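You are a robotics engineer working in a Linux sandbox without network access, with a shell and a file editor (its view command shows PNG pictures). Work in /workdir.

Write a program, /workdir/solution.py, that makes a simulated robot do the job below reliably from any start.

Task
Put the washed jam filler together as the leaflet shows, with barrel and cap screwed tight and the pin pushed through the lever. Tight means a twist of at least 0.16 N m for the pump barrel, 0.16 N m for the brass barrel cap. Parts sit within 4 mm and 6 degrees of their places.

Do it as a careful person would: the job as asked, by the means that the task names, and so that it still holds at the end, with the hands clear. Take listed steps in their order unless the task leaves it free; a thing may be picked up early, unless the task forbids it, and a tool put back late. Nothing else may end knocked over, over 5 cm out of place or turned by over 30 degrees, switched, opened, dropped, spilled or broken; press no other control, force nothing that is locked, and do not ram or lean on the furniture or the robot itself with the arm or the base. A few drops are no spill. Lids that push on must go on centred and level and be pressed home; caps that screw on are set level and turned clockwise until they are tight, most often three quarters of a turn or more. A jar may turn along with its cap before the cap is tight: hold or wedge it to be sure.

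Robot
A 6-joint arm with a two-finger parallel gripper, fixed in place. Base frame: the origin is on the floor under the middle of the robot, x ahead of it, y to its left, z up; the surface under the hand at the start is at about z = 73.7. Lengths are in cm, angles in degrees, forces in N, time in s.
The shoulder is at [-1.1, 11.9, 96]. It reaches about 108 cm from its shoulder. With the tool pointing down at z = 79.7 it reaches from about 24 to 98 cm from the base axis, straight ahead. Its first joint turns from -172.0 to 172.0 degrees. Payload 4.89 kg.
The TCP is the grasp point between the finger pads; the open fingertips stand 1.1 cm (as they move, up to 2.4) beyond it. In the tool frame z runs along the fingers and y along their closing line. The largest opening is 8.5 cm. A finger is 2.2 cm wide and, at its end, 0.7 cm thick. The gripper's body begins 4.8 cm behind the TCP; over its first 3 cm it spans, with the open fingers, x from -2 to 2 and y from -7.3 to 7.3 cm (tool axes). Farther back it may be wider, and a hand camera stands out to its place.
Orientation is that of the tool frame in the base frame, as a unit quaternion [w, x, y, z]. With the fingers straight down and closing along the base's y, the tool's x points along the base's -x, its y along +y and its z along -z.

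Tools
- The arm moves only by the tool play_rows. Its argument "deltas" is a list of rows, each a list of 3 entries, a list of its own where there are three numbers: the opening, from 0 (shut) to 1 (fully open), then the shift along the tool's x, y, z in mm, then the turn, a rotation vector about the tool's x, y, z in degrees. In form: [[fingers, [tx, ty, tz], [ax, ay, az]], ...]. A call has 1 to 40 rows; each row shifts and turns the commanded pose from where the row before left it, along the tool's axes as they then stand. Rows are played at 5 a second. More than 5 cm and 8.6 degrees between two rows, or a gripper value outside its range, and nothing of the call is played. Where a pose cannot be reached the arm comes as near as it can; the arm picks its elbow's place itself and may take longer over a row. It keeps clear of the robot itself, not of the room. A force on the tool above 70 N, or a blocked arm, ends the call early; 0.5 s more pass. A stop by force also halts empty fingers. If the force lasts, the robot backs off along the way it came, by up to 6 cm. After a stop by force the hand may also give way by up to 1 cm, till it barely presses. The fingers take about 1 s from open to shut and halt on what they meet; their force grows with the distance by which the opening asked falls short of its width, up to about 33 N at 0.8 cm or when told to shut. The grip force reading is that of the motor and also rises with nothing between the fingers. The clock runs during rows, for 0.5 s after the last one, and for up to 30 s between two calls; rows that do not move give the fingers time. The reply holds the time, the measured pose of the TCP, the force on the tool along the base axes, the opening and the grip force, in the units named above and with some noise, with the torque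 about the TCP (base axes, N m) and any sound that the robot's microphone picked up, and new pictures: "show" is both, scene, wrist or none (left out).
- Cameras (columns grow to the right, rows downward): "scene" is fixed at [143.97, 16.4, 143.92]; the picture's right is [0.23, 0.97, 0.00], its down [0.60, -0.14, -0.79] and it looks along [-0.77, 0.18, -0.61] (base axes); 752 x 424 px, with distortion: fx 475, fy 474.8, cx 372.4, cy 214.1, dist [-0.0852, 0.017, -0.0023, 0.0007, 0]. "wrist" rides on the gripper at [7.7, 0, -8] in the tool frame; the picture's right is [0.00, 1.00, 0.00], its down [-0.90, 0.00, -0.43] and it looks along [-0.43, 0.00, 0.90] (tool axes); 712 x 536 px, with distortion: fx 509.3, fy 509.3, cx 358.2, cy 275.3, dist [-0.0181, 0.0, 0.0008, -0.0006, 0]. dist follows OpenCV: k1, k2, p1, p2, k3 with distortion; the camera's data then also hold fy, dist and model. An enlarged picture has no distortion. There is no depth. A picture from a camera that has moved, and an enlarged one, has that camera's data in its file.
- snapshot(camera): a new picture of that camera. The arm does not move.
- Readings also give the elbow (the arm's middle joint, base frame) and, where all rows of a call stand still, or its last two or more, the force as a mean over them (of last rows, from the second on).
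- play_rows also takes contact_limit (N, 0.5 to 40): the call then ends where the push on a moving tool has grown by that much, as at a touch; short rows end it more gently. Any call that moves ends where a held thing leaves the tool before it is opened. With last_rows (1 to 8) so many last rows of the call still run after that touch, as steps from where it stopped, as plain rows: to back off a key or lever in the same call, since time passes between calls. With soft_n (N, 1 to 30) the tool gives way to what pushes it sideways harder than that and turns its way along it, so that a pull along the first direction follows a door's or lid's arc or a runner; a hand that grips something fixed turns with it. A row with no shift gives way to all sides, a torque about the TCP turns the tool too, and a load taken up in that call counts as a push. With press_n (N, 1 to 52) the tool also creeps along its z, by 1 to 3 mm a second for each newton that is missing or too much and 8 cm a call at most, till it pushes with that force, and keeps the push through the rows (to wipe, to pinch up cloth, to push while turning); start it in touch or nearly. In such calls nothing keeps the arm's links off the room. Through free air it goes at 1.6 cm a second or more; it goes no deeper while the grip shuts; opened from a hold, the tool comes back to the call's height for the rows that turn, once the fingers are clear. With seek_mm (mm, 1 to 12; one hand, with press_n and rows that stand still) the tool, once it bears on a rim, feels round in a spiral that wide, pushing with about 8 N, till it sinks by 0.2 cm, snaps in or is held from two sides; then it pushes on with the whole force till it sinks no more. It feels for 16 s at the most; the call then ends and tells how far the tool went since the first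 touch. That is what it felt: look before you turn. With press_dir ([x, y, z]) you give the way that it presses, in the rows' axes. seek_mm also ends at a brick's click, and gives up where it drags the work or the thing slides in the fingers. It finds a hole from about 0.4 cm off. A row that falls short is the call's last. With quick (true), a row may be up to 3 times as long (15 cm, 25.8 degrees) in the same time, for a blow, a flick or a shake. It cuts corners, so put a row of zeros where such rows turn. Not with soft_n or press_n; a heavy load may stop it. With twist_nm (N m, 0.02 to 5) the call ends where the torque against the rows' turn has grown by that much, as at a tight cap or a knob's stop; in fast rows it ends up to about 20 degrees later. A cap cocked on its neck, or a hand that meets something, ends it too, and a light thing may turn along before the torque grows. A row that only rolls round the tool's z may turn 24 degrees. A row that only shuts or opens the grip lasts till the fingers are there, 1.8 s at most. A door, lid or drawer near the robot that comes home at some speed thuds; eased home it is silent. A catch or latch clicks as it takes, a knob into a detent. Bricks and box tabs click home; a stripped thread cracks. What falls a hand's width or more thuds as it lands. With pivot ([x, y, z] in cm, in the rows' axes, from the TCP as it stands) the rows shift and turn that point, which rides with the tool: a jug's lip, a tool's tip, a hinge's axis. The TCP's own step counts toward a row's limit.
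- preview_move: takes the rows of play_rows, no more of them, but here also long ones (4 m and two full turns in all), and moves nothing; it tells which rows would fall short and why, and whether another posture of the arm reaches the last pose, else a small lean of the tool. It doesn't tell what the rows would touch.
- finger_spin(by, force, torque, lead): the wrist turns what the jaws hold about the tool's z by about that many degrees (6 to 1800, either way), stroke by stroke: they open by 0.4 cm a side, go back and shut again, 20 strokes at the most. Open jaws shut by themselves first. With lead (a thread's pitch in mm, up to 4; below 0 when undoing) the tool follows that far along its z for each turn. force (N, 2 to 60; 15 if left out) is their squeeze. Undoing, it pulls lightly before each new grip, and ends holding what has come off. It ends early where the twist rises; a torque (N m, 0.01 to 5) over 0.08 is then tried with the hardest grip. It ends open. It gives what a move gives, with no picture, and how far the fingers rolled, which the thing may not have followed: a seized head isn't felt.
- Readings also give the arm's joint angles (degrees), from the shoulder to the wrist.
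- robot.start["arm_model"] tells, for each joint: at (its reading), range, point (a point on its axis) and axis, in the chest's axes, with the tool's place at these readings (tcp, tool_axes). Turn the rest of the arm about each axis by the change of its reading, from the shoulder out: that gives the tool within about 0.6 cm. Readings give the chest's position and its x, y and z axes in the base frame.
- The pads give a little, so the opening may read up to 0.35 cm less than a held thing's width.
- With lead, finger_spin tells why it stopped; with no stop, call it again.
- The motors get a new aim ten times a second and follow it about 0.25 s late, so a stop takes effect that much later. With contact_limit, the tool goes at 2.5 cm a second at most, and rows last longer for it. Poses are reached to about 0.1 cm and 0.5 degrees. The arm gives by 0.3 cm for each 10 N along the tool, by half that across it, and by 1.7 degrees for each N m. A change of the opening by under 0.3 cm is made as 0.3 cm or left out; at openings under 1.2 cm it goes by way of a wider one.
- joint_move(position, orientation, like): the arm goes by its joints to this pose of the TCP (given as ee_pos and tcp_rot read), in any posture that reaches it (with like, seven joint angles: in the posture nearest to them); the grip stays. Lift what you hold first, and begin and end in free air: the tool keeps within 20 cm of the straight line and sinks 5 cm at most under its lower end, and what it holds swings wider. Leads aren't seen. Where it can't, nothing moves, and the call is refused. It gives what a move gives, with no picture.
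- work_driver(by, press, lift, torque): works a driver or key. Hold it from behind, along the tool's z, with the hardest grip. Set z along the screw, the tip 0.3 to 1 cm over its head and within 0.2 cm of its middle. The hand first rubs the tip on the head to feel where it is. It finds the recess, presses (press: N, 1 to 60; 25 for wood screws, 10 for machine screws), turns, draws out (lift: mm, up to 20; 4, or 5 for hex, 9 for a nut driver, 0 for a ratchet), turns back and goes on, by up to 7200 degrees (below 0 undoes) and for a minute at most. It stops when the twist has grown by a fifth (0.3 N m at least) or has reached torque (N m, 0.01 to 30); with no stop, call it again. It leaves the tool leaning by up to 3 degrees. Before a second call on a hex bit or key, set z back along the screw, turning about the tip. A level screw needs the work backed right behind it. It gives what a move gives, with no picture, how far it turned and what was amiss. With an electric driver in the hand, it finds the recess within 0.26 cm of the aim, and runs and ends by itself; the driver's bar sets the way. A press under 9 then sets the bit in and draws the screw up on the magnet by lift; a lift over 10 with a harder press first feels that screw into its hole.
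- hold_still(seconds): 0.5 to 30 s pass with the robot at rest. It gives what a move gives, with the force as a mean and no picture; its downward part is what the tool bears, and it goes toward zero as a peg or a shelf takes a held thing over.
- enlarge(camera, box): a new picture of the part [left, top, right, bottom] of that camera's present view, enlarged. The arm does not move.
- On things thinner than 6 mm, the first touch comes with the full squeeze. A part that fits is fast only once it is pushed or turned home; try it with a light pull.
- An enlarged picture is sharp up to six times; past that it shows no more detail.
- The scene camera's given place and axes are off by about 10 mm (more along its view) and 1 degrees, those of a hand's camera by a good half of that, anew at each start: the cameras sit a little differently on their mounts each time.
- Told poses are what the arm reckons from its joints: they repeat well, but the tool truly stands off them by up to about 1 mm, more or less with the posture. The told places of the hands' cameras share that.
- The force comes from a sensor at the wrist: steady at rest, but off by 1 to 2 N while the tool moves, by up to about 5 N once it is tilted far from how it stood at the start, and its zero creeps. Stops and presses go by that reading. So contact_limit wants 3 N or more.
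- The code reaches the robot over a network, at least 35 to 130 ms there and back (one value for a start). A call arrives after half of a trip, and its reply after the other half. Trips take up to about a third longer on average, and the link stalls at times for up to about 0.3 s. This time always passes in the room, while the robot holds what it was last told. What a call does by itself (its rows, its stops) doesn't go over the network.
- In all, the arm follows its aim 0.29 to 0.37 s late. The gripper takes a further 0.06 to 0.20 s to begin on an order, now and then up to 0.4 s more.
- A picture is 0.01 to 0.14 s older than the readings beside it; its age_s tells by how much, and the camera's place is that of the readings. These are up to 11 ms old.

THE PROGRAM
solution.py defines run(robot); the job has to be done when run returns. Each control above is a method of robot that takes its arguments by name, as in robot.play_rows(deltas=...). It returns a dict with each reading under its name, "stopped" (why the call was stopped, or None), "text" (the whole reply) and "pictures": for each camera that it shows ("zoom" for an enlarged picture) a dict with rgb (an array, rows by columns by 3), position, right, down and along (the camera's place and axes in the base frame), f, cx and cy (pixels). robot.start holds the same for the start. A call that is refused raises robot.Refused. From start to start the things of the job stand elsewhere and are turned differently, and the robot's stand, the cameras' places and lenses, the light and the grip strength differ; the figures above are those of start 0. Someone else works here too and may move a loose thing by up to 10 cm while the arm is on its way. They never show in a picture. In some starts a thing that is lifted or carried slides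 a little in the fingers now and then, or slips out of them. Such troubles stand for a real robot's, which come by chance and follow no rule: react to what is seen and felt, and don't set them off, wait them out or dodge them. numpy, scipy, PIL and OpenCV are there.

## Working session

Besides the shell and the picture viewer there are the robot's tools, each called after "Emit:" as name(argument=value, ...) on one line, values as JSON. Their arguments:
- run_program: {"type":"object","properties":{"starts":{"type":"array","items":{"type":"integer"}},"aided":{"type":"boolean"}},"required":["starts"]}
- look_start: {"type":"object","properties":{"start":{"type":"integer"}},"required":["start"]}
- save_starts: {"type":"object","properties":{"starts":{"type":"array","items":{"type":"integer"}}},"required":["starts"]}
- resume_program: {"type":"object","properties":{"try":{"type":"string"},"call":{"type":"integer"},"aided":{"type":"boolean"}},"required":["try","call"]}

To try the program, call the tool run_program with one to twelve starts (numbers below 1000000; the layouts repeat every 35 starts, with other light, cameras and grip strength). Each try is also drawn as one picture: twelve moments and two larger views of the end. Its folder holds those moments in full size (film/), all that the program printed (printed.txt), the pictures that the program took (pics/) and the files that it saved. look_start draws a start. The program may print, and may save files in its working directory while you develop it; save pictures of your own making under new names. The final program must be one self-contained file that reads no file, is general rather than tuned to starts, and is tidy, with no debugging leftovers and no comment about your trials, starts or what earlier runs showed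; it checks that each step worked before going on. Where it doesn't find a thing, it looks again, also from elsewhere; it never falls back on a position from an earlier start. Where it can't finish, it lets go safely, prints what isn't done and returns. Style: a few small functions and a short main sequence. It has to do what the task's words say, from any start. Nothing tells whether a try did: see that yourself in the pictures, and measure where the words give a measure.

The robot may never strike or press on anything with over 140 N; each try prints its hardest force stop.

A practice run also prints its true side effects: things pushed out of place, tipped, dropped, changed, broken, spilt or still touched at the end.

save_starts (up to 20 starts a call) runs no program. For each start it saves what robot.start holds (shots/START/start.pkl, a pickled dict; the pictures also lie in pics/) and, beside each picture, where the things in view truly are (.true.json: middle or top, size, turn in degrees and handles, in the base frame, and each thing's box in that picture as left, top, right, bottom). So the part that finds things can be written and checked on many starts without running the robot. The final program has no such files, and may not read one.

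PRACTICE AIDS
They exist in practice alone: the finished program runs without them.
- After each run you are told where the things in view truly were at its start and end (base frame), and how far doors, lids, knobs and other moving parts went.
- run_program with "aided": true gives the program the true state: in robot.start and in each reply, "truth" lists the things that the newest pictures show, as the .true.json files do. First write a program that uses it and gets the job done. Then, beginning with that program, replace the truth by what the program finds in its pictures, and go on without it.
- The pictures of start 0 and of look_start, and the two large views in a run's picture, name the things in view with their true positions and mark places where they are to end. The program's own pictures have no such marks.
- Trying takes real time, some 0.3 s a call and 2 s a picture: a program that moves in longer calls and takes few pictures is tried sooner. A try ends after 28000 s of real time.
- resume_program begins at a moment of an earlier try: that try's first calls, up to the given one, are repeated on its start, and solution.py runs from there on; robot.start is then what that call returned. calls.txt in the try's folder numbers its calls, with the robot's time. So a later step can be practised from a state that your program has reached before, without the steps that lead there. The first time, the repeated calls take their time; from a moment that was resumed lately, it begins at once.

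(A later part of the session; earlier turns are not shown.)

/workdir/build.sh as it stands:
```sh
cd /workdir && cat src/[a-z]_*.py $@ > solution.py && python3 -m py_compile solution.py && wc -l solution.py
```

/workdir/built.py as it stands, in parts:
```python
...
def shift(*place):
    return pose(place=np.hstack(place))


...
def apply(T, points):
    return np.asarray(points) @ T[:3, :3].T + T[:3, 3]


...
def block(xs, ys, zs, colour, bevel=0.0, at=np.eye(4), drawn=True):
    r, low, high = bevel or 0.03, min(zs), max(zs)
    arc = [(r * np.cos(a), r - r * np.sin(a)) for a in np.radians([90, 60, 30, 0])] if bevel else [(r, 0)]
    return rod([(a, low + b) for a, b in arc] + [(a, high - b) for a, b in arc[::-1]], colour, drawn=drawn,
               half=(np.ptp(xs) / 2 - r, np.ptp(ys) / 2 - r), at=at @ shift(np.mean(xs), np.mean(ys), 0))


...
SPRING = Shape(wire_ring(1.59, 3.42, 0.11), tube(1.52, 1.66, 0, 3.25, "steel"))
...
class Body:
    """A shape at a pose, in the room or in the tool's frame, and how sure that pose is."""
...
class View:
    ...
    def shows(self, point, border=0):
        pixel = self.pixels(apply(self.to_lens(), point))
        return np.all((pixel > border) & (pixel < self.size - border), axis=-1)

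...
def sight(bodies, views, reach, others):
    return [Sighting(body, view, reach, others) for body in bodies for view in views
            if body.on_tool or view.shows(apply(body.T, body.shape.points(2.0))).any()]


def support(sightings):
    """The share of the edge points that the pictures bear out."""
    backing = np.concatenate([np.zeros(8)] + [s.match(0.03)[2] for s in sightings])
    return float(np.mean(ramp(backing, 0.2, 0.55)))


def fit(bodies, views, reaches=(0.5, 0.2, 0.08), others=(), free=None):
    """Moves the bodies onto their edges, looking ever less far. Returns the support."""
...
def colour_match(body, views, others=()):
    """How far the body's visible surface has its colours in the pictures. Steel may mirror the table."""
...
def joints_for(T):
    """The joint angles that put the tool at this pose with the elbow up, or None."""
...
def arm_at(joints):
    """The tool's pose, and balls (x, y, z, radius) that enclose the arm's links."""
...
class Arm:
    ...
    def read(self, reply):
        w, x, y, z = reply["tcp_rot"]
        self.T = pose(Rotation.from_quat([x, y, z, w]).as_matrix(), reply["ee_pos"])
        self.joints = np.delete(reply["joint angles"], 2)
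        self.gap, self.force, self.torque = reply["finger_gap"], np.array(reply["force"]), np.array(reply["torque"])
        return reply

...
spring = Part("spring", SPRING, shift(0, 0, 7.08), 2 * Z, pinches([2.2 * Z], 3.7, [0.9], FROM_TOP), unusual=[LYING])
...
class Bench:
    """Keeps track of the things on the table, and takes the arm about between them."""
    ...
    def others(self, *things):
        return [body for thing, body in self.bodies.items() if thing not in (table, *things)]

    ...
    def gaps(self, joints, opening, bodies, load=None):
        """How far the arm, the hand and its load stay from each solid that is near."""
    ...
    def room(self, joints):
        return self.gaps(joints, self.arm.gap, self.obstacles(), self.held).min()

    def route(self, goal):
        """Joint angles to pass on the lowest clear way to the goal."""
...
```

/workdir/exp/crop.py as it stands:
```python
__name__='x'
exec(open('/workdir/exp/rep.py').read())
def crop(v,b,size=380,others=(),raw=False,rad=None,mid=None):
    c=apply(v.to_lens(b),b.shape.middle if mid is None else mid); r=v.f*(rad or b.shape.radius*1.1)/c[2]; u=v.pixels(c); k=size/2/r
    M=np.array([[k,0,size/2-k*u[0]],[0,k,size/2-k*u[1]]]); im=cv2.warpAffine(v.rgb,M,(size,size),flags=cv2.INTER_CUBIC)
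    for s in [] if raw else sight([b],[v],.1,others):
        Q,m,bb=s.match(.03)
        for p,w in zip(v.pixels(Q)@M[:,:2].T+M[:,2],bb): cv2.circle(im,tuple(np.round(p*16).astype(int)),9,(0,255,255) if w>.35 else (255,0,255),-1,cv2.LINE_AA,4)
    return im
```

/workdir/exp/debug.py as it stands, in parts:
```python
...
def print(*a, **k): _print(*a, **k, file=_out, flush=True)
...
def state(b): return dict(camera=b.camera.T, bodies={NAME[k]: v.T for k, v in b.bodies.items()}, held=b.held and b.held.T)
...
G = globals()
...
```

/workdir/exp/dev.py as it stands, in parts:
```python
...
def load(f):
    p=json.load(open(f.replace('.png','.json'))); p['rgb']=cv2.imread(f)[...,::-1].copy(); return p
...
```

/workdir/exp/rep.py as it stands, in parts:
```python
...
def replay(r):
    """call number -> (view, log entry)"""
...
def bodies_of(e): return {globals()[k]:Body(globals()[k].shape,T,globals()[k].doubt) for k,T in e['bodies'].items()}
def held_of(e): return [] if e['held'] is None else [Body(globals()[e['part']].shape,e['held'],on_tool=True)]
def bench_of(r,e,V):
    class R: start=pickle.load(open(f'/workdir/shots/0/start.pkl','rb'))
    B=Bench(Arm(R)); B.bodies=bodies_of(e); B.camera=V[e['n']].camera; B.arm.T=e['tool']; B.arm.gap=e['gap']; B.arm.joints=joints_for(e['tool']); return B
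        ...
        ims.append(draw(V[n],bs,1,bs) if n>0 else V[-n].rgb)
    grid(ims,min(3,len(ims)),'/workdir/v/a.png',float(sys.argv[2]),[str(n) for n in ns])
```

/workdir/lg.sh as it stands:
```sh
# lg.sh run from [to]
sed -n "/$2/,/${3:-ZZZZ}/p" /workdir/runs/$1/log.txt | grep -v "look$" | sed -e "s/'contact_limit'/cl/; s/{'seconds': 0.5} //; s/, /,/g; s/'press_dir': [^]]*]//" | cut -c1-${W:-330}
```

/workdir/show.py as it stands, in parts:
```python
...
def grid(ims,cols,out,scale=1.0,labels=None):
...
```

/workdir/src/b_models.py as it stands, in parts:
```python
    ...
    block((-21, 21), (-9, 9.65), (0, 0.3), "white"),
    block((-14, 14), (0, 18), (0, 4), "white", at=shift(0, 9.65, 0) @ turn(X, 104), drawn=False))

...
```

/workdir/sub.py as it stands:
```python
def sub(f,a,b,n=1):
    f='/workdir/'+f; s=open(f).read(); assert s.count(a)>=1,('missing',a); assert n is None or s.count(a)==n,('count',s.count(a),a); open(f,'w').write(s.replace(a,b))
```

```bash
cd /workdir && W=330 ./lg.sh 015_start8 "fit spring"; grep "fit leaflet" runs/015_start8/log.txt
```

```text
 fit spring 0.86 [13.02 70.76 76.27] z[ 0. -0.  1.] [2,4,6,8,10,12,14,16,18,20]
[((0,30),array([ 24.,-47.,141., 76., 52., 13.])),((-3,30),array([ 20.,-43.,140., 76., 53.,  8.])),((-6,30),array([ 17.,-39.,138., 76., 55.,  5.])),((-9,15),array([ 17.,-48.,141., 88., 57., 15.])),((-9,30),array([ 14.,-34.,136., 77., 56.,  2.]))]
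  #31 t83 play19  p[7.79,27.83,105.43] F[0.4,-2.0,0.0] M[0.24,0.03,-0.11] g8.53/0.1 
  #32 t86 play3  p[7.79,27.83,105.43] F[0.42,-1.91,0.03] M[0.24,0.05,-0.1] g4.04/0.1 
  #34 t89 play13 {cl: 5} p[5.09,30.63,100.95] F[0.9,-2.0,0.7] M[0.22,0.04,-0.08] g4.04/0.1 
  #36 t90 hold0 p[5.08,30.62,100.95] F[1.02,-1.74,0.58] M[0.19,0.06,-0.04] g4.04/0.1 
  #37 t92 play3  p[5.08,30.61,100.93] F[0.96,-2.13,0.56] M[0.16,0.04,-0.02] g0.28/33.8 
  #38 t94 hold0 p[5.08,30.61,100.93] F[0.92,-2.28,0.56] M[0.16,0.03,-0.02] g0.28/33.7 
  #39 t95 play3 {cl: 10} p[5.12,30.64,101.15] F[0.2,-1.9,-2.7] M[0.08,-0.02,-0.13] g0.28/33.4 
  #40 t96 hold0 p[5.11,30.65,101.08] F[0.32,-1.97,-2.67] M[0.06,-0.02,-0.13] g0.28/33.8 
  #41 t97 play3 {cl: 10} p[5.1,30.6,101.35] F[0.5,-1.4,-2.8] M[0.02,0.03,-0.07] g0.28/33.4 
  #42 t98 hold0 p[5.11,30.6,101.35] F[0.57,-1.53,-2.57] M[0.0,0.03,-0.05] g0.28/33.3 
  #43 t100 play3 {cl: 10} p[5.11,30.61,101.61] F[0.5,-1.9,-2.7] M[0.07,0.02,-0.12] g0.28/33.4 
  #44 t101 hold0 p[5.11,30.61,101.61] F[0.5,-1.71,-2.91] M[0.1,0.05,-0.11] g0.28/33.6 
  #45 t102 play3 {cl: 10} p[5.12,30.68,101.84] F[0.6,-1.4,-2.9] M[0.02,0.04,-0.08] g0.28/34.0 
  #46 t103 hold0 p[5.12,30.67,101.83] F[0.89,-1.38,-2.73] M[0.01,0.07,-0.05] g0.28/33.3 
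  #49 t107 play12 {cl: 6} p[2.07,30.75,101.88] F[0.5,-2.2,-2.1] M[0.07,-0.02,-0.12] g0.28/33.7 
  #50 t108 hold0 p[2.07,30.75,101.89] F[0.62,-2.23,-2.3] M[0.11,0.01,-0.12] g0.28/33.7 
  #52 t110 play7 {cl: 6} p[2.09,30.82,100.91] F[0.6,-1.1,-2.0] M[-0.02,0.02,-0.05] g0.28/33.3 
  #53 t111 hold0 p[2.09,30.82,100.91] F[0.22,-1.66,-1.88] M[0.04,0.05,-0.06] g0.28/34.0 
  #54 t113 play3  p[2.03,30.89,100.88] F[0.75,-1.6,0.0] M[0.17,0.05,-0.05] g4.0/0.0 
  #55 t115 play4  p[4.88,28.12,105.4] F[0.6,-1.4,-0.1] M[0.18,0.07,-0.07] g4.0/0.0 
 fit leaflet 0.89 [ 4.25 36.2  87.21] z[-0. -0.  1.] [2, 4, 6, 8, 10, 12, 14, 16, 18, 20]
```

```bash
cd /workdir && python3 - <<'E'
from sub import sub
sub('src/b_models.py','block((-14, 14), (0, 18), (0, 4), "white"','block((-14, 14), (1, 18), (0, 4), "white"')
E
./build.sh exp/debug.py
```

```text
1398 solution.py
```

Emit:
run_program(starts=[0,2,4], aided=true)

```text
start 0: the program ran to its end; ended at 754 s after 387 calls; force stops 0; side effects: none; picture: runs/016_start0/film.png
truly, at the start (base frame, cm): jam filler base middle [72.3, 34.6, 82.9], turned 127.0 degrees; black drip pan middle [43.0, 67.5, 74.6], turned -149.0 degrees; filling nozzle middle [94.5, 27.6, 75.4], turned 121.0 degrees; red valve middle [55.0, 60.6, 75.3], turned -129.0 degrees; pump spring middle [38.0, 60.8, 75.5], turned -99.0 degrees; white piston middle [51.9, 34.8, 76.5], turned 46.0 degrees; pump lever middle [90.4, 14.5, 76.3], turned 125.0 degrees; pivot pin middle [89.3, -3.2, 74.5], turned -43.0 degrees; jam hopper middle [61.2, 8.8, 79.7], turned -87.0 degrees; orange hopper lid middle [75.3, -0.4, 75.4], turned 137.0 degrees; pump barrel middle [57.0, 44.9, 76.2], turned 106.0 degrees; brass barrel cap middle [67.9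, 52.5, 74.6], turned -33.0 degrees; jam filler leaflet middle [29.3, 37.7, 87.0], turned 130.0 degrees
truly, at the end (base frame, cm): jam filler base middle [72.3, 34.6, 82.9], turned 127.0 degrees; black drip pan middle [78.9, 42.0, 75.8], turned 127.0 degrees; filling nozzle middle [77.5, 41.0, 78.1], turned 126.0 degrees; white piston middle [70.9, 36.0, 87.3], turned 43.0 degrees; pump lever middle [70.7, 36.4, 90.8], turned 127.0 degrees; pivot pin middle [76.1, 30.6, 90.8], turned 128.0 degrees; jam hopper middle [63.2, 30.3, 85.7], turned -65.0 degrees; orange hopper lid middle [63.2, 30.3, 92.7], turned 165.0 degrees; pump barrel middle [70.8, 36.0, 83.7], turned 173.0 degrees; brass barrel cap middle [70.8, 36.0, 87.4], turned 10.0 degrees; green hopper stand middle [73.5, 14.0, 74.4], turned 130.0 degrees; jam filler leaflet middle [29.3, 37.7, 87.0], turned 130.0 degrees; green drying rack middle [94.9, 18.6, 75.0], turned 126.0 degrees

start 2: the program ran to its end; ended at 787 s after 410 calls; force stops 0; side effects: none; picture: runs/016_start2/film.png
truly, at the start (base frame, cm): jam filler base middle [34.9, 68.2, 83.6], turned 178.0 degrees; black drip pan middle [6.8, 52.5, 75.3], turned -79.0 degrees; filling nozzle middle [52.4, 65.4, 75.6], turned -95.0 degrees; red valve middle [20.2, 77.2, 76.0], turned -89.0 degrees; pump spring middle [10.3, 72.0, 76.2], turned -77.0 degrees; white piston middle [-0.5, 64.6, 77.3], turned -41.0 degrees; pump lever middle [65.2, 77.4, 75.7], turned 55.0 degrees; pivot pin middle [60.8, 58.0, 75.2], turned 165.0 degrees; jam hopper middle [46.7, 38.9, 80.4], turned 153.0 degrees; orange hopper lid middle [75.4, 44.5, 76.1], turned -166.0 degrees; pump barrel middle [19.7, 64.6, 76.9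], turned 41.0 degrees; brass barrel cap middle [3.1, 72.9, 75.3], turned 103.0 degrees; green hopper stand middle [50.3, 57.5, 75.1], turned 170.0 degrees
truly, at the end (base frame, cm): jam filler base middle [34.9, 68.2, 83.6], turned 178.0 degrees; black drip pan middle [33.3, 78.0, 76.5], turned -2.0 degrees; filling nozzle middle [33.3, 76.2, 78.9], turned 177.0 degrees; white piston middle [32.9, 67.9, 88.1], turned -68.0 degrees; pump lever middle [33.1, 67.9, 91.5], turned 178.0 degrees; pivot pin middle [40.4, 68.5, 91.5], turned 177.0 degrees; jam hopper middle [32.6, 58.4, 86.5], turned 169.0 degrees; orange hopper lid middle [32.6, 58.4, 93.4], turned -137.0 degrees; pump barrel middle [32.9, 67.9, 84.3], turned 47.0 degrees; brass barrel cap middle [32.9, 67.9, 88.0], turned 78.0 degrees; green hopper stand middle [50.3, 57.5, 75.1], turned 170.0 degrees; green drying rack middle [56.4, 74.8, 75.8], turned 179.0 degrees; jam filler leaflet middle [3.5, 36.5, 87.7], turned 180.0 degrees

start 4: the program ran to its end; ended at 210 s after 92 calls; force stops 0; side effects: jf valve is still touched; picture: runs/016_start4/film.png
truly, at the start (base frame, cm): jam filler base middle [25.8, 61.5, 82.2], turned 177.0 degrees; black drip pan middle [-6.7, 59.8, 73.9], turned 60.0 degrees; filling nozzle middle [65.6, 69.9, 74.1], turned -17.0 degrees; red valve middle [37.9, 57.9, 74.6], turned 110.0 degrees; pump spring middle [21.0, 35.6, 74.8], turned 53.0 degrees; white piston middle [11.7, 58.9, 75.8], turned -5.0 degrees; pump lever middle [52.1, 70.5, 74.6], turned 106.0 degrees; pivot pin middle [40.0, 68.5, 73.8], turned 43.0 degrees; jam hopper middle [45.2, 37.8, 79.0], turned 86.0 degrees; orange hopper lid middle [62.6, 46.3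, 74.7], turned -135.0 degrees; pump barrel middle [9.3, 73.2, 75.5], turned -110.0 degrees; brass barrel cap middle [-11.8, 68.6, 73.9], turned 86.0 degrees
truly, at the end (base frame, cm): jam filler base middle [25.8, 61.5, 82.2], turned 177.0 degrees; black drip pan middle [24.2, 71.4, 75.1], turned -4.0 degrees; filling nozzle middle [24.2, 69.6, 77.4], turned 8.0 degrees; red valve middle [37.9, 57.9, 78.6], turned 109.0 degrees; pump spring middle [21.0, 35.6, 74.8], turned 53.0 degrees; white piston middle [11.7, 58.9, 75.8], turned -5.0 degrees; pump lever middle [52.1, 70.5, 74.6], turned 106.0 degrees; pivot pin middle [40.0, 68.5, 73.8], turned 43.0 degrees; jam hopper middle [45.2, 37.8, 79.0], turned 86.0 degrees; orange hopper lid middle [62.6, 46.3, 74.7], turned -135.0 degrees; pump barrel middle [9.3, 73.2, 75.5], turned -110.0 degrees; brass barrel cap middle [-11.8, 68.6, 73.9], turned 86.0 degrees; green hopper stand middle [42.7, 49.3, 73.7], turned 177.0 degrees; green drying rack middle [52.9, 68.1, 74.3], turned 170.0 degrees
", line 959, in travel
    way = self.route(joints)
  File "solution.py", line 953, in route
    raise Failed("there is no clear way for the arm")
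<run_path>.Failed: there is no clear way for the arm
```

View /workdir/runs/016_start0/film.png

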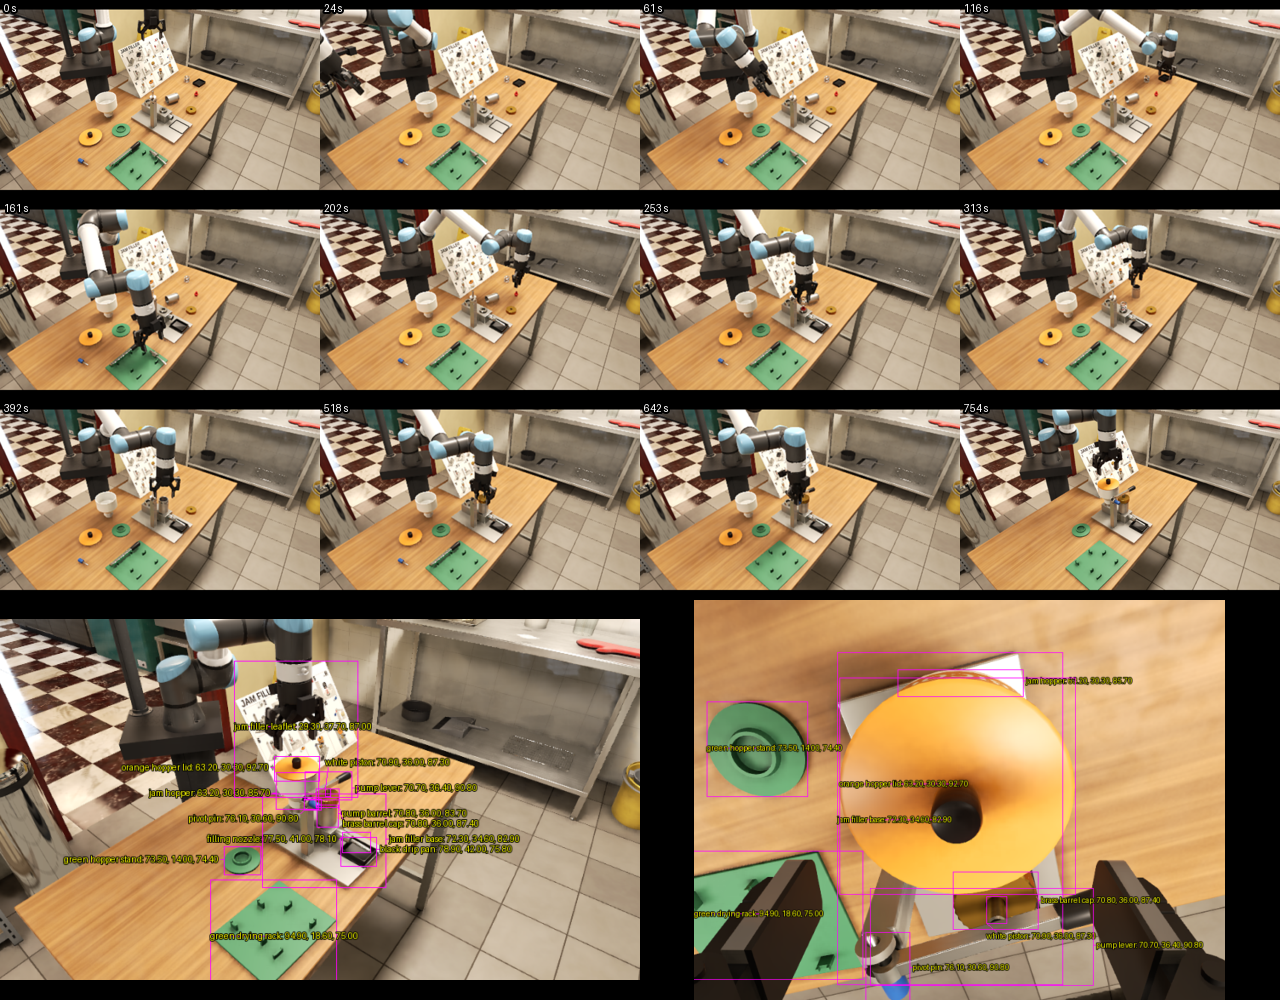

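```bash
cd /workdir && W=215 ./lg.sh 016_start0 "== spring" | awk '/base 0/{p=1} /^==/{p=0; print} p||/held|plan/' | grep -v "g8.[45]" | sed 's/stopped in row/STOP/; s/the force on the tool changed by as much as was asked.*/force/; s/grip \[.*//'
```

```text
== spring after call 111
 plan 0.1s cost 0.0 open 5.7 tilt 0 q[ 51.  42.  90. 132.  90.  -1.] cost 0.1 open 5.7 tilt 0 q[ 19.  42.  76. 119.  90.  12.] 
   held 0.72 moved [0.06 0.03 0.02] [ 0.28 -0.67 -0.  ]
   held 0.79 moved [ 0.02 -0.   -0.03] [ 0.14 -0.85 -0.01]
   base 0.80 moved [0.05 0.03 0.02] [ 0.   -0.    0.02]
  #126 t255 play4  p[71.15,35.97,86.77] F[-0.4,0.5,-0.2] M[-0.08,-0.05,0.0] g3.67/32.7 
  #127 t256 hold0 p[71.15,35.98,86.78] F[-0.46,0.49,-0.28] M[-0.09,-0.06,0.02] g3.67/32.8 
  #128 t260 play19 {cl: 5} p[71.09,35.98,84.6] F[0.3,0.5,0.4] M[-0.06,0.0,0.01] g3.67/32.2 STOP 19: force
  #129 t261 hold0 p[71.09,35.98,84.6] F[0.11,0.33,0.32] M[-0.06,0.01,0.02] g3.67/32.6 
short 0.21748068537704776 [ 0.03  0.01 -0.22]
  #131 t263 play3  p[71.09,35.98,84.6] F[-0.03,0.33,0.12] M[-0.04,0.04,0.01] g5.77/0.1 
  #132 t265 play6  p[71.2,35.98,89.62] F[-0.1,0.4,-0.5] M[-0.06,-0.01,-0.01] g5.77/0.1 
== barrel after call 134
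 plan 0.4s cost 2.0 open 6.9 tilt 45 q[ 44.  55.  69. 100. 129. -54.] cost 2.1 open 6.9 tilt 45 q[ 50.  47.  97. 154. 134.  75.] 
   held 0.78 moved [-0.14 -0.02 -0.02] [-0.08 -0.33  0.08]
   held 0.76 moved [-0.02  0.05 -0.02] [-0.04 -0.57  0.04]
 plan 0.1s cost 0.0 open 6.9 tilt 0 q[ 35.  38.  92. 130.  90.  -3.] cost 0.1 open 6.9 tilt 0 q[ 19.  41.  76. 117.  90.  12.] 
   held 0.79 moved [-0.08  0.02  0.06] [0.07 0.64 0.  ]
   held 0.80 moved [0.04 0.05 0.04] [-0.03 -0.06 -0.  ]
   base 0.80 moved [0.02 0.02 0.02] [ 0.   -0.    0.03]
  #167 t325 play4  p[70.73,36.06,91.2] F[0.2,0.6,-2.8] M[-0.09,0.05,0.01] g4.87/32.2 
  #168 t326 hold0 p[70.73,36.06,91.22] F[0.11,0.48,-2.76] M[-0.06,0.0,0.01] g4.87/32.6 
  #169 t333 play37 {cl: 5} p[70.79,36.01,86.69] F[-0.2,-0.4,-2.5] M[-0.06,-0.02,-0.03] g4.87/32.5 STOP 32: force
  #170 t334 hold0 p[70.79,36.01,86.69] F[-0.24,-0.08,-2.72] M[-0.09,0.0,-0.01] g4.87/32.5 
short 0.6617783564782324 [-0.06 -0.04 -0.66]
  #172 t336 play6 {'press_n': 8,} p[70.79,36.01,86.69] F[-1.87,-0.48,4.55] M[-0.06,0.08,-0.01] g4.87/32.6 
short 0.6617783564782324
  #174 t340 play15 {'press_n': 6,'twist_nm': 0.25} p[70.81,36.04,86.65] F[-3.0,-1.7,1.8] M[-0.1,-0.03,0.04] g4.87/32.5 
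  #175 t341 hold0 p[70.81,36.04,86.65] F[-2.72,-2.11,1.87] M[0.0,0.03,0.04] g4.87/32.8 
height [0.08 0.07 0.62]
  #176 t343 play3  p[70.81,36.03,86.65] F[-0.24,0.46,-0.1] M[-0.08,-0.01,0.01] g5.84/0.0 
  #177 t346 play11  p[70.86,36.01,86.38] F[0.0,0.2,-0.1] M[-0.05,0.02,0.02] g5.84/0.1 
  #178 t348 play3  p[70.87,35.99,86.39] F[-0.65,-1.66,0.08] M[-0.06,0.04,0.02] g4.83/32.6 
  #179 t352 play15 {'press_n': 6,'twist_nm': 0.25} p[70.87,35.97,86.36] F[-3.3,-5.1,4.8] M[-0.03,0.01,0.04] g4.83/32.4 
  #180 t353 hold0 p[70.87,35.97,86.36] F[-3.24,-5.04,4.87] M[-0.05,0.0,0.04] g4.83/32.2 
height [0.14 0.   0.33]
  #181 t355 play3  p[70.87,35.96,86.36] F[0.09,0.57,0.11] M[-0.11,0.07,0.01] g5.81/0.1 
  #182 t358 play11  p[71.08,36.07,86.08] F[-0.2,0.3,0.5] M[-0.06,0.0,0.01] g5.84/0.0 
  #183 t359 play3  p[71.09,36.03,86.1] F[-0.17,0.06,0.23] M[-0.05,0.0,0.01] g4.83/32.4 
  #184 t363 play15 {'press_n': 6,'twist_nm': 0.25} p[71.0,35.79,86.06] F[-5.0,-10.1,5.8] M[-0.25,0.06,0.07] g4.83/32.9 
  #185 t364 hold0 p[71.0,35.79,86.06] F[-5.06,-10.09,6.01] M[-0.25,0.02,0.06] g4.83/32.5 
height [ 0.27 -0.18  0.03]
  #186 t366 play3  p[70.99,35.78,86.06] F[0.04,0.58,0.34] M[-0.08,0.02,0.01] g5.81/0.0 
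  #187 t369 play11  p[71.52,36.09,85.82] F[0.2,0.7,-0.2] M[-0.11,0.04,0.0] g5.81/0.1 
  #188 t371 play3  p[71.52,36.07,85.83] F[0.09,0.41,0.08] M[-0.1,0.03,0.0] g4.87/32.7 
  #189 t377 play15 {'press_n': 6,'twist_nm': 0.25} p[71.27,35.5,85.8] F[-14.0,-22.4,7.1] M[-0.2,0.0,0.2] g4.87/32.5 
  #190 t378 hold0 p[71.27,35.5,85.8] F[-13.79,-21.95,6.99] M[-0.22,0.04,0.2] g4.87/32.9 
height [ 0.54 -0.47 -0.23]
  #191 t381 play3  p[71.26,35.49,85.8] F[0.01,0.46,0.36] M[-0.05,0.02,0.0] g5.84/0.0 
  #192 t384 play11  p[71.99,36.08,85.64] F[-12.4,-2.0,1.1] M[-0.07,-0.41,-0.78] g5.88/1.5 
  #193 t385 play3  p[72.08,36.13,85.8] F[-10.49,-2.44,2.57] M[0.1,-0.42,-0.63] g4.79/32.3 
  #194 t387 play15 {'press_n': 6,'twist_nm': 0.25} p[72.12,35.77,85.72] F[-0.6,-1.0,0.3] M[-0.04,0.06,-0.02] g4.79/32.5 STOP 5: the torque grew by the amount asked; the commanded pose is now the measured o
  #195 t388 hold0 p[72.12,35.76,85.72] F[-0.2,-0.16,0.1] M[-0.06,-0.01,0.04] g4.79/32.9 
height [ 1.39 -0.21 -0.31]
  #196 t390 play3  p[72.12,35.77,85.72] F[0.0,0.28,0.07] M[-0.08,0.05,-0.01] g6.96/0.0 
  #197 t392 play6  p[72.04,35.87,90.65] F[-0.2,0.4,-0.1] M[-0.05,0.0,-0.02] g6.96/0.0 
== piston after call 199
 plan 0.1s cost 0.0 open 3.2 tilt 0 q[ 24.  28. 111. 139.  90.  -1.] cost 0.0 open 3.2 tilt 0 q[ 19.  39.  73. 112.  90.  -3.] 
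   held 0.90 moved [-0.07 -0.05  0.03] [ 0.03 -0.48  0.  ]
   held 0.86 moved [-0.02  0.04  0.01] [-0.55 -0.15 -0.01]
   base 0.82 moved [0.04 0.05 0.  ] [-0.   -0.    0.03]
  #214 t419 play4  p[70.84,36.01,92.89] F[0.0,0.2,-0.1] M[-0.03,0.02,0.01] g1.19/32.4 
  #215 t420 hold0 p[70.84,36.02,92.9] F[0.15,0.28,0.05] M[-0.05,0.03,0.01] g1.19/33.0 
  #216 t425 play21 {cl: 5} p[70.82,36.01,90.42] F[0.1,0.1,0.8] M[-0.02,0.05,0.01] g1.19/32.8 STOP 21: force
  #217 t426 hold0 p[70.82,36.01,90.42] F[0.21,-0.04,0.63] M[-0.04,0.06,0.01] g1.19/33.0 
short 0.213969512333141 [-0.02  0.03 -0.21]
  #219 t428 play3  p[70.82,36.01,90.43] F[0.26,0.09,0.37] M[-0.01,0.06,0.01] g3.15/0.0 
  #220 t430 play6  p[70.86,36.11,95.39] F[-0.4,0.3,-0.3] M[-0.05,-0.04,0.0] g3.15/0.0 
== cap after call 222
 plan 0.5s cost 0.8 open 7.6 tilt 0 q[ 31.  57.  62. 119.  90.   5.] cost 0.4 open 7.6 tilt 0 q[ 19.  40.  75. 115.  90.  27.] 
   held 0.83 moved [-0.03 -0.06 -0.03] [0.06 0.55 0.  ]
   held 0.75 moved [-0.01  0.03 -0.03] [-0.02  0.02  0.  ]
   base 0.80 moved [ 0.06 -0.01  0.01] [-0.   -0.    0.05]
  #237 t458 play3  p[70.87,35.99,92.77] F[-0.3,0.7,-1.4] M[-0.12,-0.02,0.01] g5.56/33.3 
  #238 t459 hold0 p[70.87,35.99,92.77] F[-0.38,0.38,-1.61] M[-0.08,-0.01,0.01] g5.56/32.6 
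  #239 t465 play36 {cl: 5} p[70.87,36.01,89.04] F[-0.2,0.2,-2.4] M[-0.04,0.01,0.01] g5.56/32.4 STOP 27: force
  #240 t466 hold0 p[70.87,36.01,89.04] F[-0.23,0.57,-2.65] M[-0.12,0.01,0.02] g5.56/32.5 
short 1.2589647873611725 [-0.01 -0.04 -1.26]
  #242 t468 play6 {'press_n': 8,} p[70.87,36.01,89.04] F[-2.26,-0.01,5.95] M[-0.13,0.09,0.02] g5.56/33.0 
short 1.2589647873611725
  #244 t471 play15 {'press_n': 6,'twist_nm': 0.25} p[70.85,35.98,89.0] F[-2.0,-0.1,5.3] M[-0.04,0.05,0.05] g5.56/32.9 
  #245 t472 hold0 p[70.85,35.98,89.0] F[-1.94,0.05,5.37] M[-0.08,0.04,0.04] g5.56/32.8 
height [-0.01  0.01  1.22]
  #246 t475 play3  p[70.85,35.98,89.01] F[-0.24,0.34,0.35] M[0.0,0.0,0.01] g6.51/0.0 
  #247 t478 play11  p[70.93,35.96,88.67] F[-0.2,0.5,0.4] M[-0.07,-0.02,0.0] g6.51/0.0 
  #248 t479 play3  p[70.93,35.99,88.68] F[-0.12,0.49,0.38] M[-0.02,0.01,0.0] g5.56/32.7 
  #249 t483 play15 {'press_n': 6,'twist_nm': 0.25} p[70.89,35.9,88.67] F[-6.7,-1.7,6.3] M[-0.1,-0.03,0.04] g5.56/32.4 
  #250 t484 hold0 p[70.89,35.9,88.67] F[-6.26,-1.98,6.47] M[-0.11,0.01,0.03] g5.56/32.5 
height [ 0.03 -0.07  0.89]
  #251 t486 play3  p[70.89,35.9,88.67] F[-0.27,0.71,0.19] M[-0.12,-0.01,0.0] g6.51/0.0 
  #252 t489 play11  p[71.06,35.91,88.37] F[-0.2,0.3,0.3] M[-0.04,-0.01,0.0] g6.51/0.1 
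  #253 t491 play3  p[71.05,35.97,88.39] F[-0.16,0.88,0.27] M[-0.03,-0.05,-0.01] g5.6/32.5 
  #254 t495 play15 {'press_n': 6,'twist_nm': 0.25} p[70.93,35.8,88.34] F[-6.1,-2.5,5.0] M[-0.03,0.02,0.05] g5.6/32.2 
  #255 t496 hold0 p[70.93,35.81,88.34] F[-6.24,-2.3,5.05] M[-0.06,0.02,0.05] g5.6/32.7 
height [ 0.07 -0.16  0.56]
  #256 t498 play3  p[70.93,35.8,88.34] F[-0.26,0.39,0.44] M[-0.07,0.03,0.0] g6.51/0.0 
  #257 t501 play11  p[71.28,35.87,88.13] F[0.3,0.2,0.4] M[-0.04,0.06,0.0] g6.51/0.1 
  #258 t503 play3  p[71.31,35.91,88.14] F[-0.84,2.81,0.41] M[-0.06,0.04,-0.02] g5.56/32.1 
  #259 t507 play15 {'press_n': 6,'twist_nm': 0.25} p[71.04,35.6,88.1] F[-12.1,-7.9,5.9] M[0.03,-0.02,0.1] g5.56/32.3 
  #260 t508 hold0 p[71.04,35.6,88.1] F[-12.11,-7.79,6.02] M[0.06,-0.02,0.1] g5.56/32.2 
height [ 0.18 -0.37  0.32]
  #261 t510 play3  p[71.03,35.59,88.1] F[-0.15,0.34,0.44] M[-0.03,0.0,0.0] g6.51/0.1 
  #262 t513 play11  p[71.81,35.76,87.96] F[-0.6,0.4,0.2] M[-0.07,-0.07,-0.01] g6.51/0.0 
  #263 t515 play3  p[71.84,35.85,88.0] F[0.3,2.46,1.19] M[-0.08,-0.03,-0.03] g5.53/32.6 
  #264 t518 play15 {'press_n': 6,'twist_nm': 0.25} p[71.46,35.23,87.96] F[-2.1,-2.7,2.4] M[0.01,0.04,0.01] g5.53/32.3 STOP 13: the torque grew by the amount asked; the commanded pose is now the measured on
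  #265 t520 hold0 p[71.46,35.23,87.96] F[-1.69,-2.15,2.24] M[-0.03,0.07,-0.01] g5.53/32.9 
height [ 0.6  -0.74  0.18]
  #266 t521 play3  p[71.5,35.3,87.88] F[-0.45,-0.05,0.8] M[-0.06,-0.02,0.0] g7.56/0.0 
  #267 t524 play7  p[71.48,35.31,92.9] F[-0.4,0.4,0.5] M[-0.06,-0.03,-0.02] g7.56/0.0 
== lever after call 269
 plan 0.2s cost 0.3 open 3.0 tilt 6 q[ -1.  60.  54. 118.  86.  53.] cost 1.0 open 3.0 tilt 0 q[ 18.  38.  71. 109.  90.  71.] 
   held 0.82 moved [-0.03  0.02  0.01] [ 0.15  0.26 -0.28]
   held 0.76 moved [ 0.02  0.04 -0.01] [ 0.03  0.26 -0.06]
   base 0.79 moved [0.03 0.01 0.02] [-0.    0.    0.03]
  #284 t554 play4  p[71.53,35.0,95.35] F[0.2,0.4,-0.9] M[-0.06,0.04,0.0] g1.01/32.8 
  #285 t555 hold0 p[71.53,35.0,95.31] F[0.11,0.21,-0.63] M[-0.06,0.03,0.01] g1.01/32.4 
  #286 t557 play20 {cl: 5} p[71.53,35.01,94.45] F[-0.3,1.6,0.7] M[-0.17,-0.02,0.02] g1.01/33.4 STOP 10: force
  #287 t558 hold0 p[71.54,35.0,94.45] F[-0.52,1.53,0.79] M[-0.12,0.01,0.01] g1.01/32.8 
short 1.7283762207052589 [ 0.03 -0.05 -1.73]
  #289 t560 play6 {'press_n': 8,} p[71.53,35.06,94.26] F[-0.92,1.22,4.43] M[-0.37,-0.14,-0.04] g1.01/32.9 
short 1.538368037080863
  #290 t564 play6 {'press_n': 12,'seek_mm': 3,} p[71.49,35.09,92.85] F[-0.93,0.59,5.82] M[0.0,0.05,0.0] g1.01/32.3 the tool went since the first touch: [-0.05,0.06,-1.38] STOP 6: it sank and bears again,or
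short 0.12836439878442904
  #292 t566 play3  p[71.48,35.1,92.85] F[0.09,0.28,0.55] M[-0.02,0.04,0.0] g2.9/0.0 
  #293 t568 play7  p[71.45,35.13,97.89] F[-0.1,0.3,0.1] M[-0.04,0.02,-0.02] g2.9/0.0 
== pin after call 295
 plan 0.3s cost 1.3 open 3.6 tilt 2 q[-12.  59.  56. 114.  92. 121.] cost 0.7 open 3.6 tilt 0 q[ 14.  43.  62. 105.  90. -23.] 
   held 0.66 moved [-0.1   0.08  0.06] [-0.    1.11  0.45]
   held 0.72 moved [-0.06 -0.06  0.  ] [-0.01  0.41 -0.06]
   base 0.73 moved [0.05 0.04 0.02] [0.   0.   0.07]
  #311 t613 play3  p[80.06,33.53,92.87] F[0.3,0.3,0.1] M[-0.03,0.07,0.0] g1.57/32.8 
  #312 t614 hold0 p[80.06,33.53,92.87] F[0.19,0.17,-0.07] M[-0.02,0.06,-0.01] g1.57/32.2 
  #313 t616 play26 {cl: 5} p[79.46,33.15,92.75] F[-1.0,-0.5,-2.0] M[0.03,-0.05,-0.01] g1.57/32.0 STOP 8: force
  #314 t617 hold0 p[79.52,33.18,92.8] F[-0.97,-0.03,-2.47] M[0.04,-0.12,-0.03] g1.57/32.5 
short 2.8343912682144516 [-2.28 -1.69  0.03]
  #316 t619 play6 {'press_n': 8,} p[79.04,32.8,92.76] F[0.37,1.33,-2.15] M[0.04,-0.03,-0.06] g1.57/32.7 
short 2.2223762771151376
  #317 t633 play6 {'press_n': 12,'seek_mm': 3,} p[77.33,31.5,92.78] F[3.73,3.57,-2.61] M[-0.05,-0.03,0.0] g1.57/32.6 the tool went since the first touch: [-0.02,0.01,-0.01] STOP 6: it sank and bears again,
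short 0.07436870705294425
  #318 t635 play6 {'press_n': 5,} p[77.32,31.49,92.79] F[3.83,1.71,-0.51] M[0.01,-0.02,-0.02] g1.57/33.2 
short 0.060368215921361976
  #319 t637 play6 {'press_n': 10,} p[77.31,31.49,92.8] F[8.63,4.62,-1.3] M[0.07,-0.2,-0.03] g1.57/33.2 
short 0.05237343278794054
  #320 t639 play6 {'press_n': 15,} p[77.31,31.49,92.8] F[11.97,7.24,-1.89] M[0.08,-0.17,-0.04] g1.57/32.9 
short 0.05237343278794054
  #321 t641 play6 {'press_n': 1,} p[77.33,31.5,92.78] F[3.72,1.39,-0.66] M[-0.01,-0.01,0.0] g1.57/33.0 
  #322 t642 play4  p[77.5,31.63,92.76] F[0.42,-1.38,-0.22] M[0.0,-0.04,0.03] g1.57/33.0 
  #323 t644 play6 {'press_n': 8,} p[77.31,31.52,92.74] F[5.62,1.86,-1.06] M[-0.02,-0.08,-0.02] g1.57/32.6 
  #325 t646 play3  p[77.3,31.52,92.74] F[0.21,0.31,0.2] M[-0.05,0.02,-0.01] g3.64/0.1 
  #326 t648 play7  p[77.01,31.22,97.76] F[-0.1,-0.1,-0.2] M[0.02,0.0,-0.02] g3.64/0.1 
== hopper after call 328
 plan 0.1s cost 0.0 open 2.4 tilt 0 q[  0.  21. 109. 131.  90.   0.] cost 0.0 open 2.4 tilt 0 q[ 20.  27.  90. 117.  90.  -1.] 
   held 0.73 moved [-0.05 -0.02  0.05] [-0.31  0.17 -0.  ]
   held 0.76 moved [ 0.03 -0.02  0.03] [-0.02 -0.13  0.  ]
   base 0.57 moved [-0.04 -0.12 -0.  ] [-0.    0.    0.01]
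  #343 t677 play4  p[61.27,34.73,93.64] F[-0.1,0.3,-0.5] M[0.01,0.02,0.01] g0.38/30.1 
  #344 t678 hold0 p[61.27,34.73,93.64] F[-0.01,0.31,-0.62] M[0.0,0.04,0.01] g0.38/29.7 
  #345 t682 play15 {cl: 5} p[61.3,34.83,91.79] F[0.5,2.6,3.0] M[0.12,-0.03,0.06] g0.38/29.3 
  #346 t683 hold0 p[61.3,34.83,91.79] F[0.33,2.69,2.61] M[0.06,-0.06,0.06] g0.38/29.5 
short -0.04779397394783323 [ 0.   -0.02  0.05]
  #347 t685 play6 {'press_n': 8,} p[61.32,34.88,91.76] F[-0.08,3.07,6.15] M[-0.03,0.04,0.04] g0.38/29.4 
short -0.07780115170981891
  #348 t687 play6 {'press_n': 15,} p[61.32,34.91,91.75] F[-1.11,3.59,13.31] M[-0.07,0.13,0.02] g0.38/29.4 
short -0.08780530731493554
  #349 t689 play6 {'press_n': 25,} p[61.29,34.95,91.74] F[-2.9,4.27,22.52] M[-0.14,0.18,0.01] g0.38/29.2 
short -0.0978104703303182
  #350 t690 play6 {'press_n': 1,} p[61.36,34.82,91.81] F[0.98,2.89,4.43] M[0.18,-0.23,0.14] g0.38/29.7 
  #351 t692 play4  p[61.29,34.87,91.95] F[1.7,0.99,-1.32] M[0.12,-0.11,0.08] g0.38/29.3 
  #352 t694 play4  p[61.3,34.85,92.16] F[0.99,0.63,-1.04] M[0.11,-0.07,0.03] g0.38/28.8 
  #353 t696 play6 {'press_n': 8,} p[61.32,34.87,91.77] F[0.3,2.44,5.08] M[-0.06,0.08,0.05] g0.38/29.4 
  #355 t698 play3  p[61.33,34.87,91.77] F[0.25,0.38,0.27] M[-0.03,0.07,-0.01] g2.42/0.1 
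  #356 t700 play7  p[61.31,34.78,96.44] F[0.0,0.7,0.1] M[-0.1,0.03,-0.03] g2.42/0.0 
== lid after call 358
 plan 0.1s cost 0.2 open 4.1 tilt 0 q[-12.  42.  89. 131.  90.  -6.] cost 0.2 open 4.1 tilt 0 q[ 16.  24.  89. 114.  90.  -6.] 
   held 0.83 moved [-0.07 -0.03  0.04] [ 0.01  0.04 -0.  ]
   held 0.82 moved [-0.   -0.    0.02] [ 0.15 -0.15  0.  ]
   base 0.68 moved [-0.07 -0.09  0.01] [-0.    0.   -0.08]
  #373 t731 play4  p[63.02,30.16,96.03] F[0.1,0.3,-0.2] M[-0.03,0.04,0.01] g2.17/33.1 
  #374 t732 hold0 p[63.02,30.15,96.03] F[0.08,0.28,-0.21] M[-0.04,0.04,0.01] g2.17/32.5 
  #375 t735 play11 {cl: 5} p[63.11,30.2,94.85] F[0.3,0.7,0.8] M[-0.07,0.04,0.01] g2.17/33.1 STOP 11: force
  #376 t736 hold0 p[63.11,30.2,94.85] F[0.24,0.65,0.55] M[-0.04,0.01,0.0] g2.17/33.2 
short -0.009931046983671882 [-0.03 -0.01  0.01]
  #377 t738 play6 {'press_n': 8,} p[63.11,30.2,94.85] F[-0.93,0.3,6.98] M[-0.08,0.07,-0.01] g2.17/32.4 
short -0.009931046983671882
  #378 t740 play6 {'press_n': 15,} p[63.11,30.2,94.85] F[-2.22,-0.1,13.78] M[-0.11,0.15,-0.01] g2.17/32.8 
short -0.009931046983671882
  #379 t742 play6 {'press_n': 25,} p[63.11,30.2,94.85] F[-4.34,-0.8,23.28] M[-0.11,0.2,0.01] g2.17/32.7 
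short -0.009931046983671882
  #380 t744 play6 {'press_n': 1,} p[63.14,30.21,94.86] F[-0.64,0.45,4.45] M[-0.05,-0.04,0.01] g2.17/32.7 
  #381 t746 play4  p[63.14,30.2,95.06] F[0.01,0.43,-0.18] M[-0.1,0.04,0.0] g2.17/33.1 
  #382 t747 play6 {'press_n': 8,} p[63.18,30.23,94.85] F[-1.16,0.34,6.31] M[-0.08,0.08,0.01] g2.17/32.9 
  #384 t750 play3  p[63.18,30.24,94.85] F[0.09,0.79,0.59] M[-0.12,0.03,0.01] g4.17/0.1 
  #385 t752 play7  p[63.1,30.27,99.42] F[0.2,0.2,0.1] M[-0.03,0.05,-0.03] g4.17/0.0 
```

```bash
cd /workdir
cat > exp/resume.py <<'E'
# python3 exp/resume.py run part  -> exp/state.py
import pickle,sys,numpy as np
M=pickle.load(open(f'runs/{sys.argv[1]}/mark.pkl','rb'))[sys.argv[2]]
L=lambda T: np.round(T,5).tolist()
open('exp/state.py','w').write(f'''

STATE = {dict(camera=L(M['camera']),bodies={k:L(v) for k,v in M['bodies'].items()},part=sys.argv[2])}
def _survey(b):
    b.camera.T = np.array(STATE['camera'])
    for k, T in STATE['bodies'].items(): b.bodies[G[k]] = Body(G[k].shape, np.array(T), G[k].doubt)
    while ORDER[0] is not G[STATE['part']]: b.join(ORDER.pop(0))
Bench.survey = _survey
_run2 = run
def run(robot):
    robot.start = robot.play_rows(deltas=[[robot.start['finger_gap'] / 8.6, [0, 0, 0], [0, 0, 0]]], show='both')
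    _run2(robot)
''')
print('call',M['n'])
E
cat > /tmp/c.py <<'E'
exec(open('/workdir/exp/crop.py').read())
V,E=replay('016_start4'); n=max(E); B=bench_of('',E[n],V); B.held=held_of(E[n])[0]
B.arm.T=shift(4*Z)@B.arm.T; B.arm.joints=joints_for(B.arm.T)
T=arm_at([62,31,98,129,90,5])[0]; T[:3,3]=apply(B.bodies[base].T,[0,0,5.9+4.24+2.4]); g=joints_for(T)
for q in (g,B.arm.joints): print(np.array([B.room(q+a*np.array([0,-1,0,-1,0,0])) for a in range(0,30,2)]),{t.name:round(float(min(B.gaps(q,1.2,[b],B.held))),1) for t,b in B.bodies.items() if min(B.gaps(q,1.2,[b],B.held))<3})
t=time.time(); print(np.array(B.route(g)),time.time()-t)
E
python3 /tmp/c.py 2>&1 | tail; grep "fit \|plan" runs/016_start4/log.txt | cut -c1-150
```

```text
[0.78 1.86 3.   3.   3.   3.   3.   3.   3.   3.   3.   3.   3.   3.   3.  ] {'base': 0.8}
[0.56 0.33 0.78 1.01 1.78 2.45 3.   3.   3.   3.   3.   3.   3.   3.   3.  ] {'base': 0.6}
Traceback (most recent call last):
  File "/tmp/c.py", line 6, in <module>
    t=time.time(); print(np.array(B.route(g)),time.time()-t)
                                  ~~~~~~~^^^
  File "/workdir/built.py", line 953, in route
    raise Failed("there is no clear way for the arm")
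x.Failed: there is no clear way for the arm
 fit base 0.79 [25.89 61.33 82.27] z[-0.  0.  1.] [2, 4, 6, 8, 10, 12, 14, 16, 18, 20]
 fit leaflet 0.66 [-8.09 35.57 86.54] z[ 0.   -0.01  1.  ] [2, 4, 6, 8, 10, 12, 14, 16, 18, 20]
 fit rack 0.78 [52.94 68.09 74.53] z[ 0. -0.  1.] [2, 4, 6, 8, 10, 12, 14, 16, 18, 20]
 fit hopper 0.72 [45.23 37.82 79.1 ] z[0. 0. 1.] [2, 4, 6, 8, 10, 12, 14, 16, 18, 20]
 fit stand 0.95 [42.74 49.33 73.82] z[ 0. -0.  1.] [2, 4, 6, 8, 10, 12, 14, 16, 18, 20]
 fit lid 0.93 [62.62 46.28 74.82] z[0. 0. 1.] [2, 4, 6, 8, 10, 12, 14, 16, 18, 20]
 fit cap 0.65 [-11.77  68.6   73.94] z[-0.  0.  1.] [2, 4, 6, 8, 10, 12, 14, 16, 18, 20]
 fit pan 0.70 [-6.64 59.85 74.03] z[-0.  0.  1.] [2, 4, 6, 8, 10, 12, 14, 16, 18, 20]
 fit valve 0.80 [37.93 57.9  74.74] z[-0. -0.  1.] [2, 4, 6, 8, 10, 12, 14, 16, 18, 20]
 fit lever 0.80 [52.09 70.54 74.67] z[-0.28  0.96  0.01] [2, 4, 6, 8, 10, 12, 14, 16, 18, 20]
 fit pin 0.66 [40.07 68.51 73.95] z[ 0.66 -0.75 -0.01] [2, 4, 6, 8, 10, 12, 14, 16, 18, 20]
 fit piston 0.83 [11.69 58.89 75.94] z[ 0. -0.  1.] [2, 4, 6, 8, 10, 12, 14, 16, 18, 20]
 fit barrel 0.64 [ 9.37 73.32 75.52] z[-0.34 -0.94 -0.  ] [2, 4, 6, 8, 10, 12, 14, 16, 18, 20]
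 fit nozzle 0.62 [65.68 69.93 74.21] z[0.3  0.95 0.  ] [2, 4, 6, 8, 10, 12, 14, 16, 18, 20]
 fit spring 0.22 [21.11 35.65 74.93] z[-0. -0.  1.] [2, 4, 6, 8, 10, 12, 14, 16, 18, 20]
 fit pan 0.71 [-6.61 59.89 73.98] z[0. 0. 1.] [32, 34]
 plan 0.1s cost 0.3 open 7.6 tilt 0 q[ 89.  36. 105. 141.  90. -61.] cost 0.8 open 7.6 tilt 0 q[ 65.  47.  80. 127.  90. -22.] grip [-0.   -0.    2.49
 fit nozzle 0.64 [65.71 69.91 74.29] z[ 0.3   0.95 -0.  ] [59, 61]
 plan 1.8s cost 2.3 open 2.1 tilt 14 q[ 39.  68.  42. 122.  82. -33.] cost 1.4 open 2.9 tilt 14 q[ 63.  40.  94. 147.  84. -24.] grip [-2.04  0.    5.
 fit valve 0.82 [37.92 57.9  74.82] z[0. 0. 1.] [82, 84]
 plan 0.3s cost 0.5 open 3.2 tilt 0 q[ 49.  39.  95. 134.  90.  26.] cost 0.3 open 3.2 tilt 0 q[ 62.  31.  98. 129.  90.   4.] grip [-0.    0.    4.24
```

```bash
cd /workdir && cat > /tmp/c.py <<'E'
exec(open('/workdir/exp/crop.py').read())
V,E=replay('016_start4'); n=max(E); B=bench_of('',E[n],V)
b=Body(SPRING,shift(21.11,35.65,74.93-1.76),spring.doubt); vs=[V[k] for k in range(2,31,2) if V[k].shows(b.middle)]
fit([b],vs,others=B.others()); ims=[]
for v in vs: print(v.n,round(support(sight([b],[v],.1,B.others())),2),round(colour_match(b,[v],B.others()),2)); ims.append(crop(v,b,240,raw=True,rad=4))
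V,E=replay('016_start0')
for n in sorted(E):
    if E[n]['part']=='spring' and E[n]['held'] is None and 'spring' in E[n]['bodies']:
        b=bodies_of(E[n])[spring]; fit([b],[V[n]]); print(n,round(support(sight([b],[V[n]],.1,())),2),round(colour_match(b,[V[n]]),2)); ims+=[crop(V[n],b,240,raw=True),crop(V[n],b,240)]
grid(ims,6,'/workdir/v/a.png',1)
E
python3 /tmp/c.py 2>&1 | tail -20
```

```text
6 0.94 0.0
8 0.78 0.0
24 0.72 0.71
28 0.82 0.64
113 0.85 0.79
115 0.76 0.85
118 0.81 0.7
120 0.73 0.64
```

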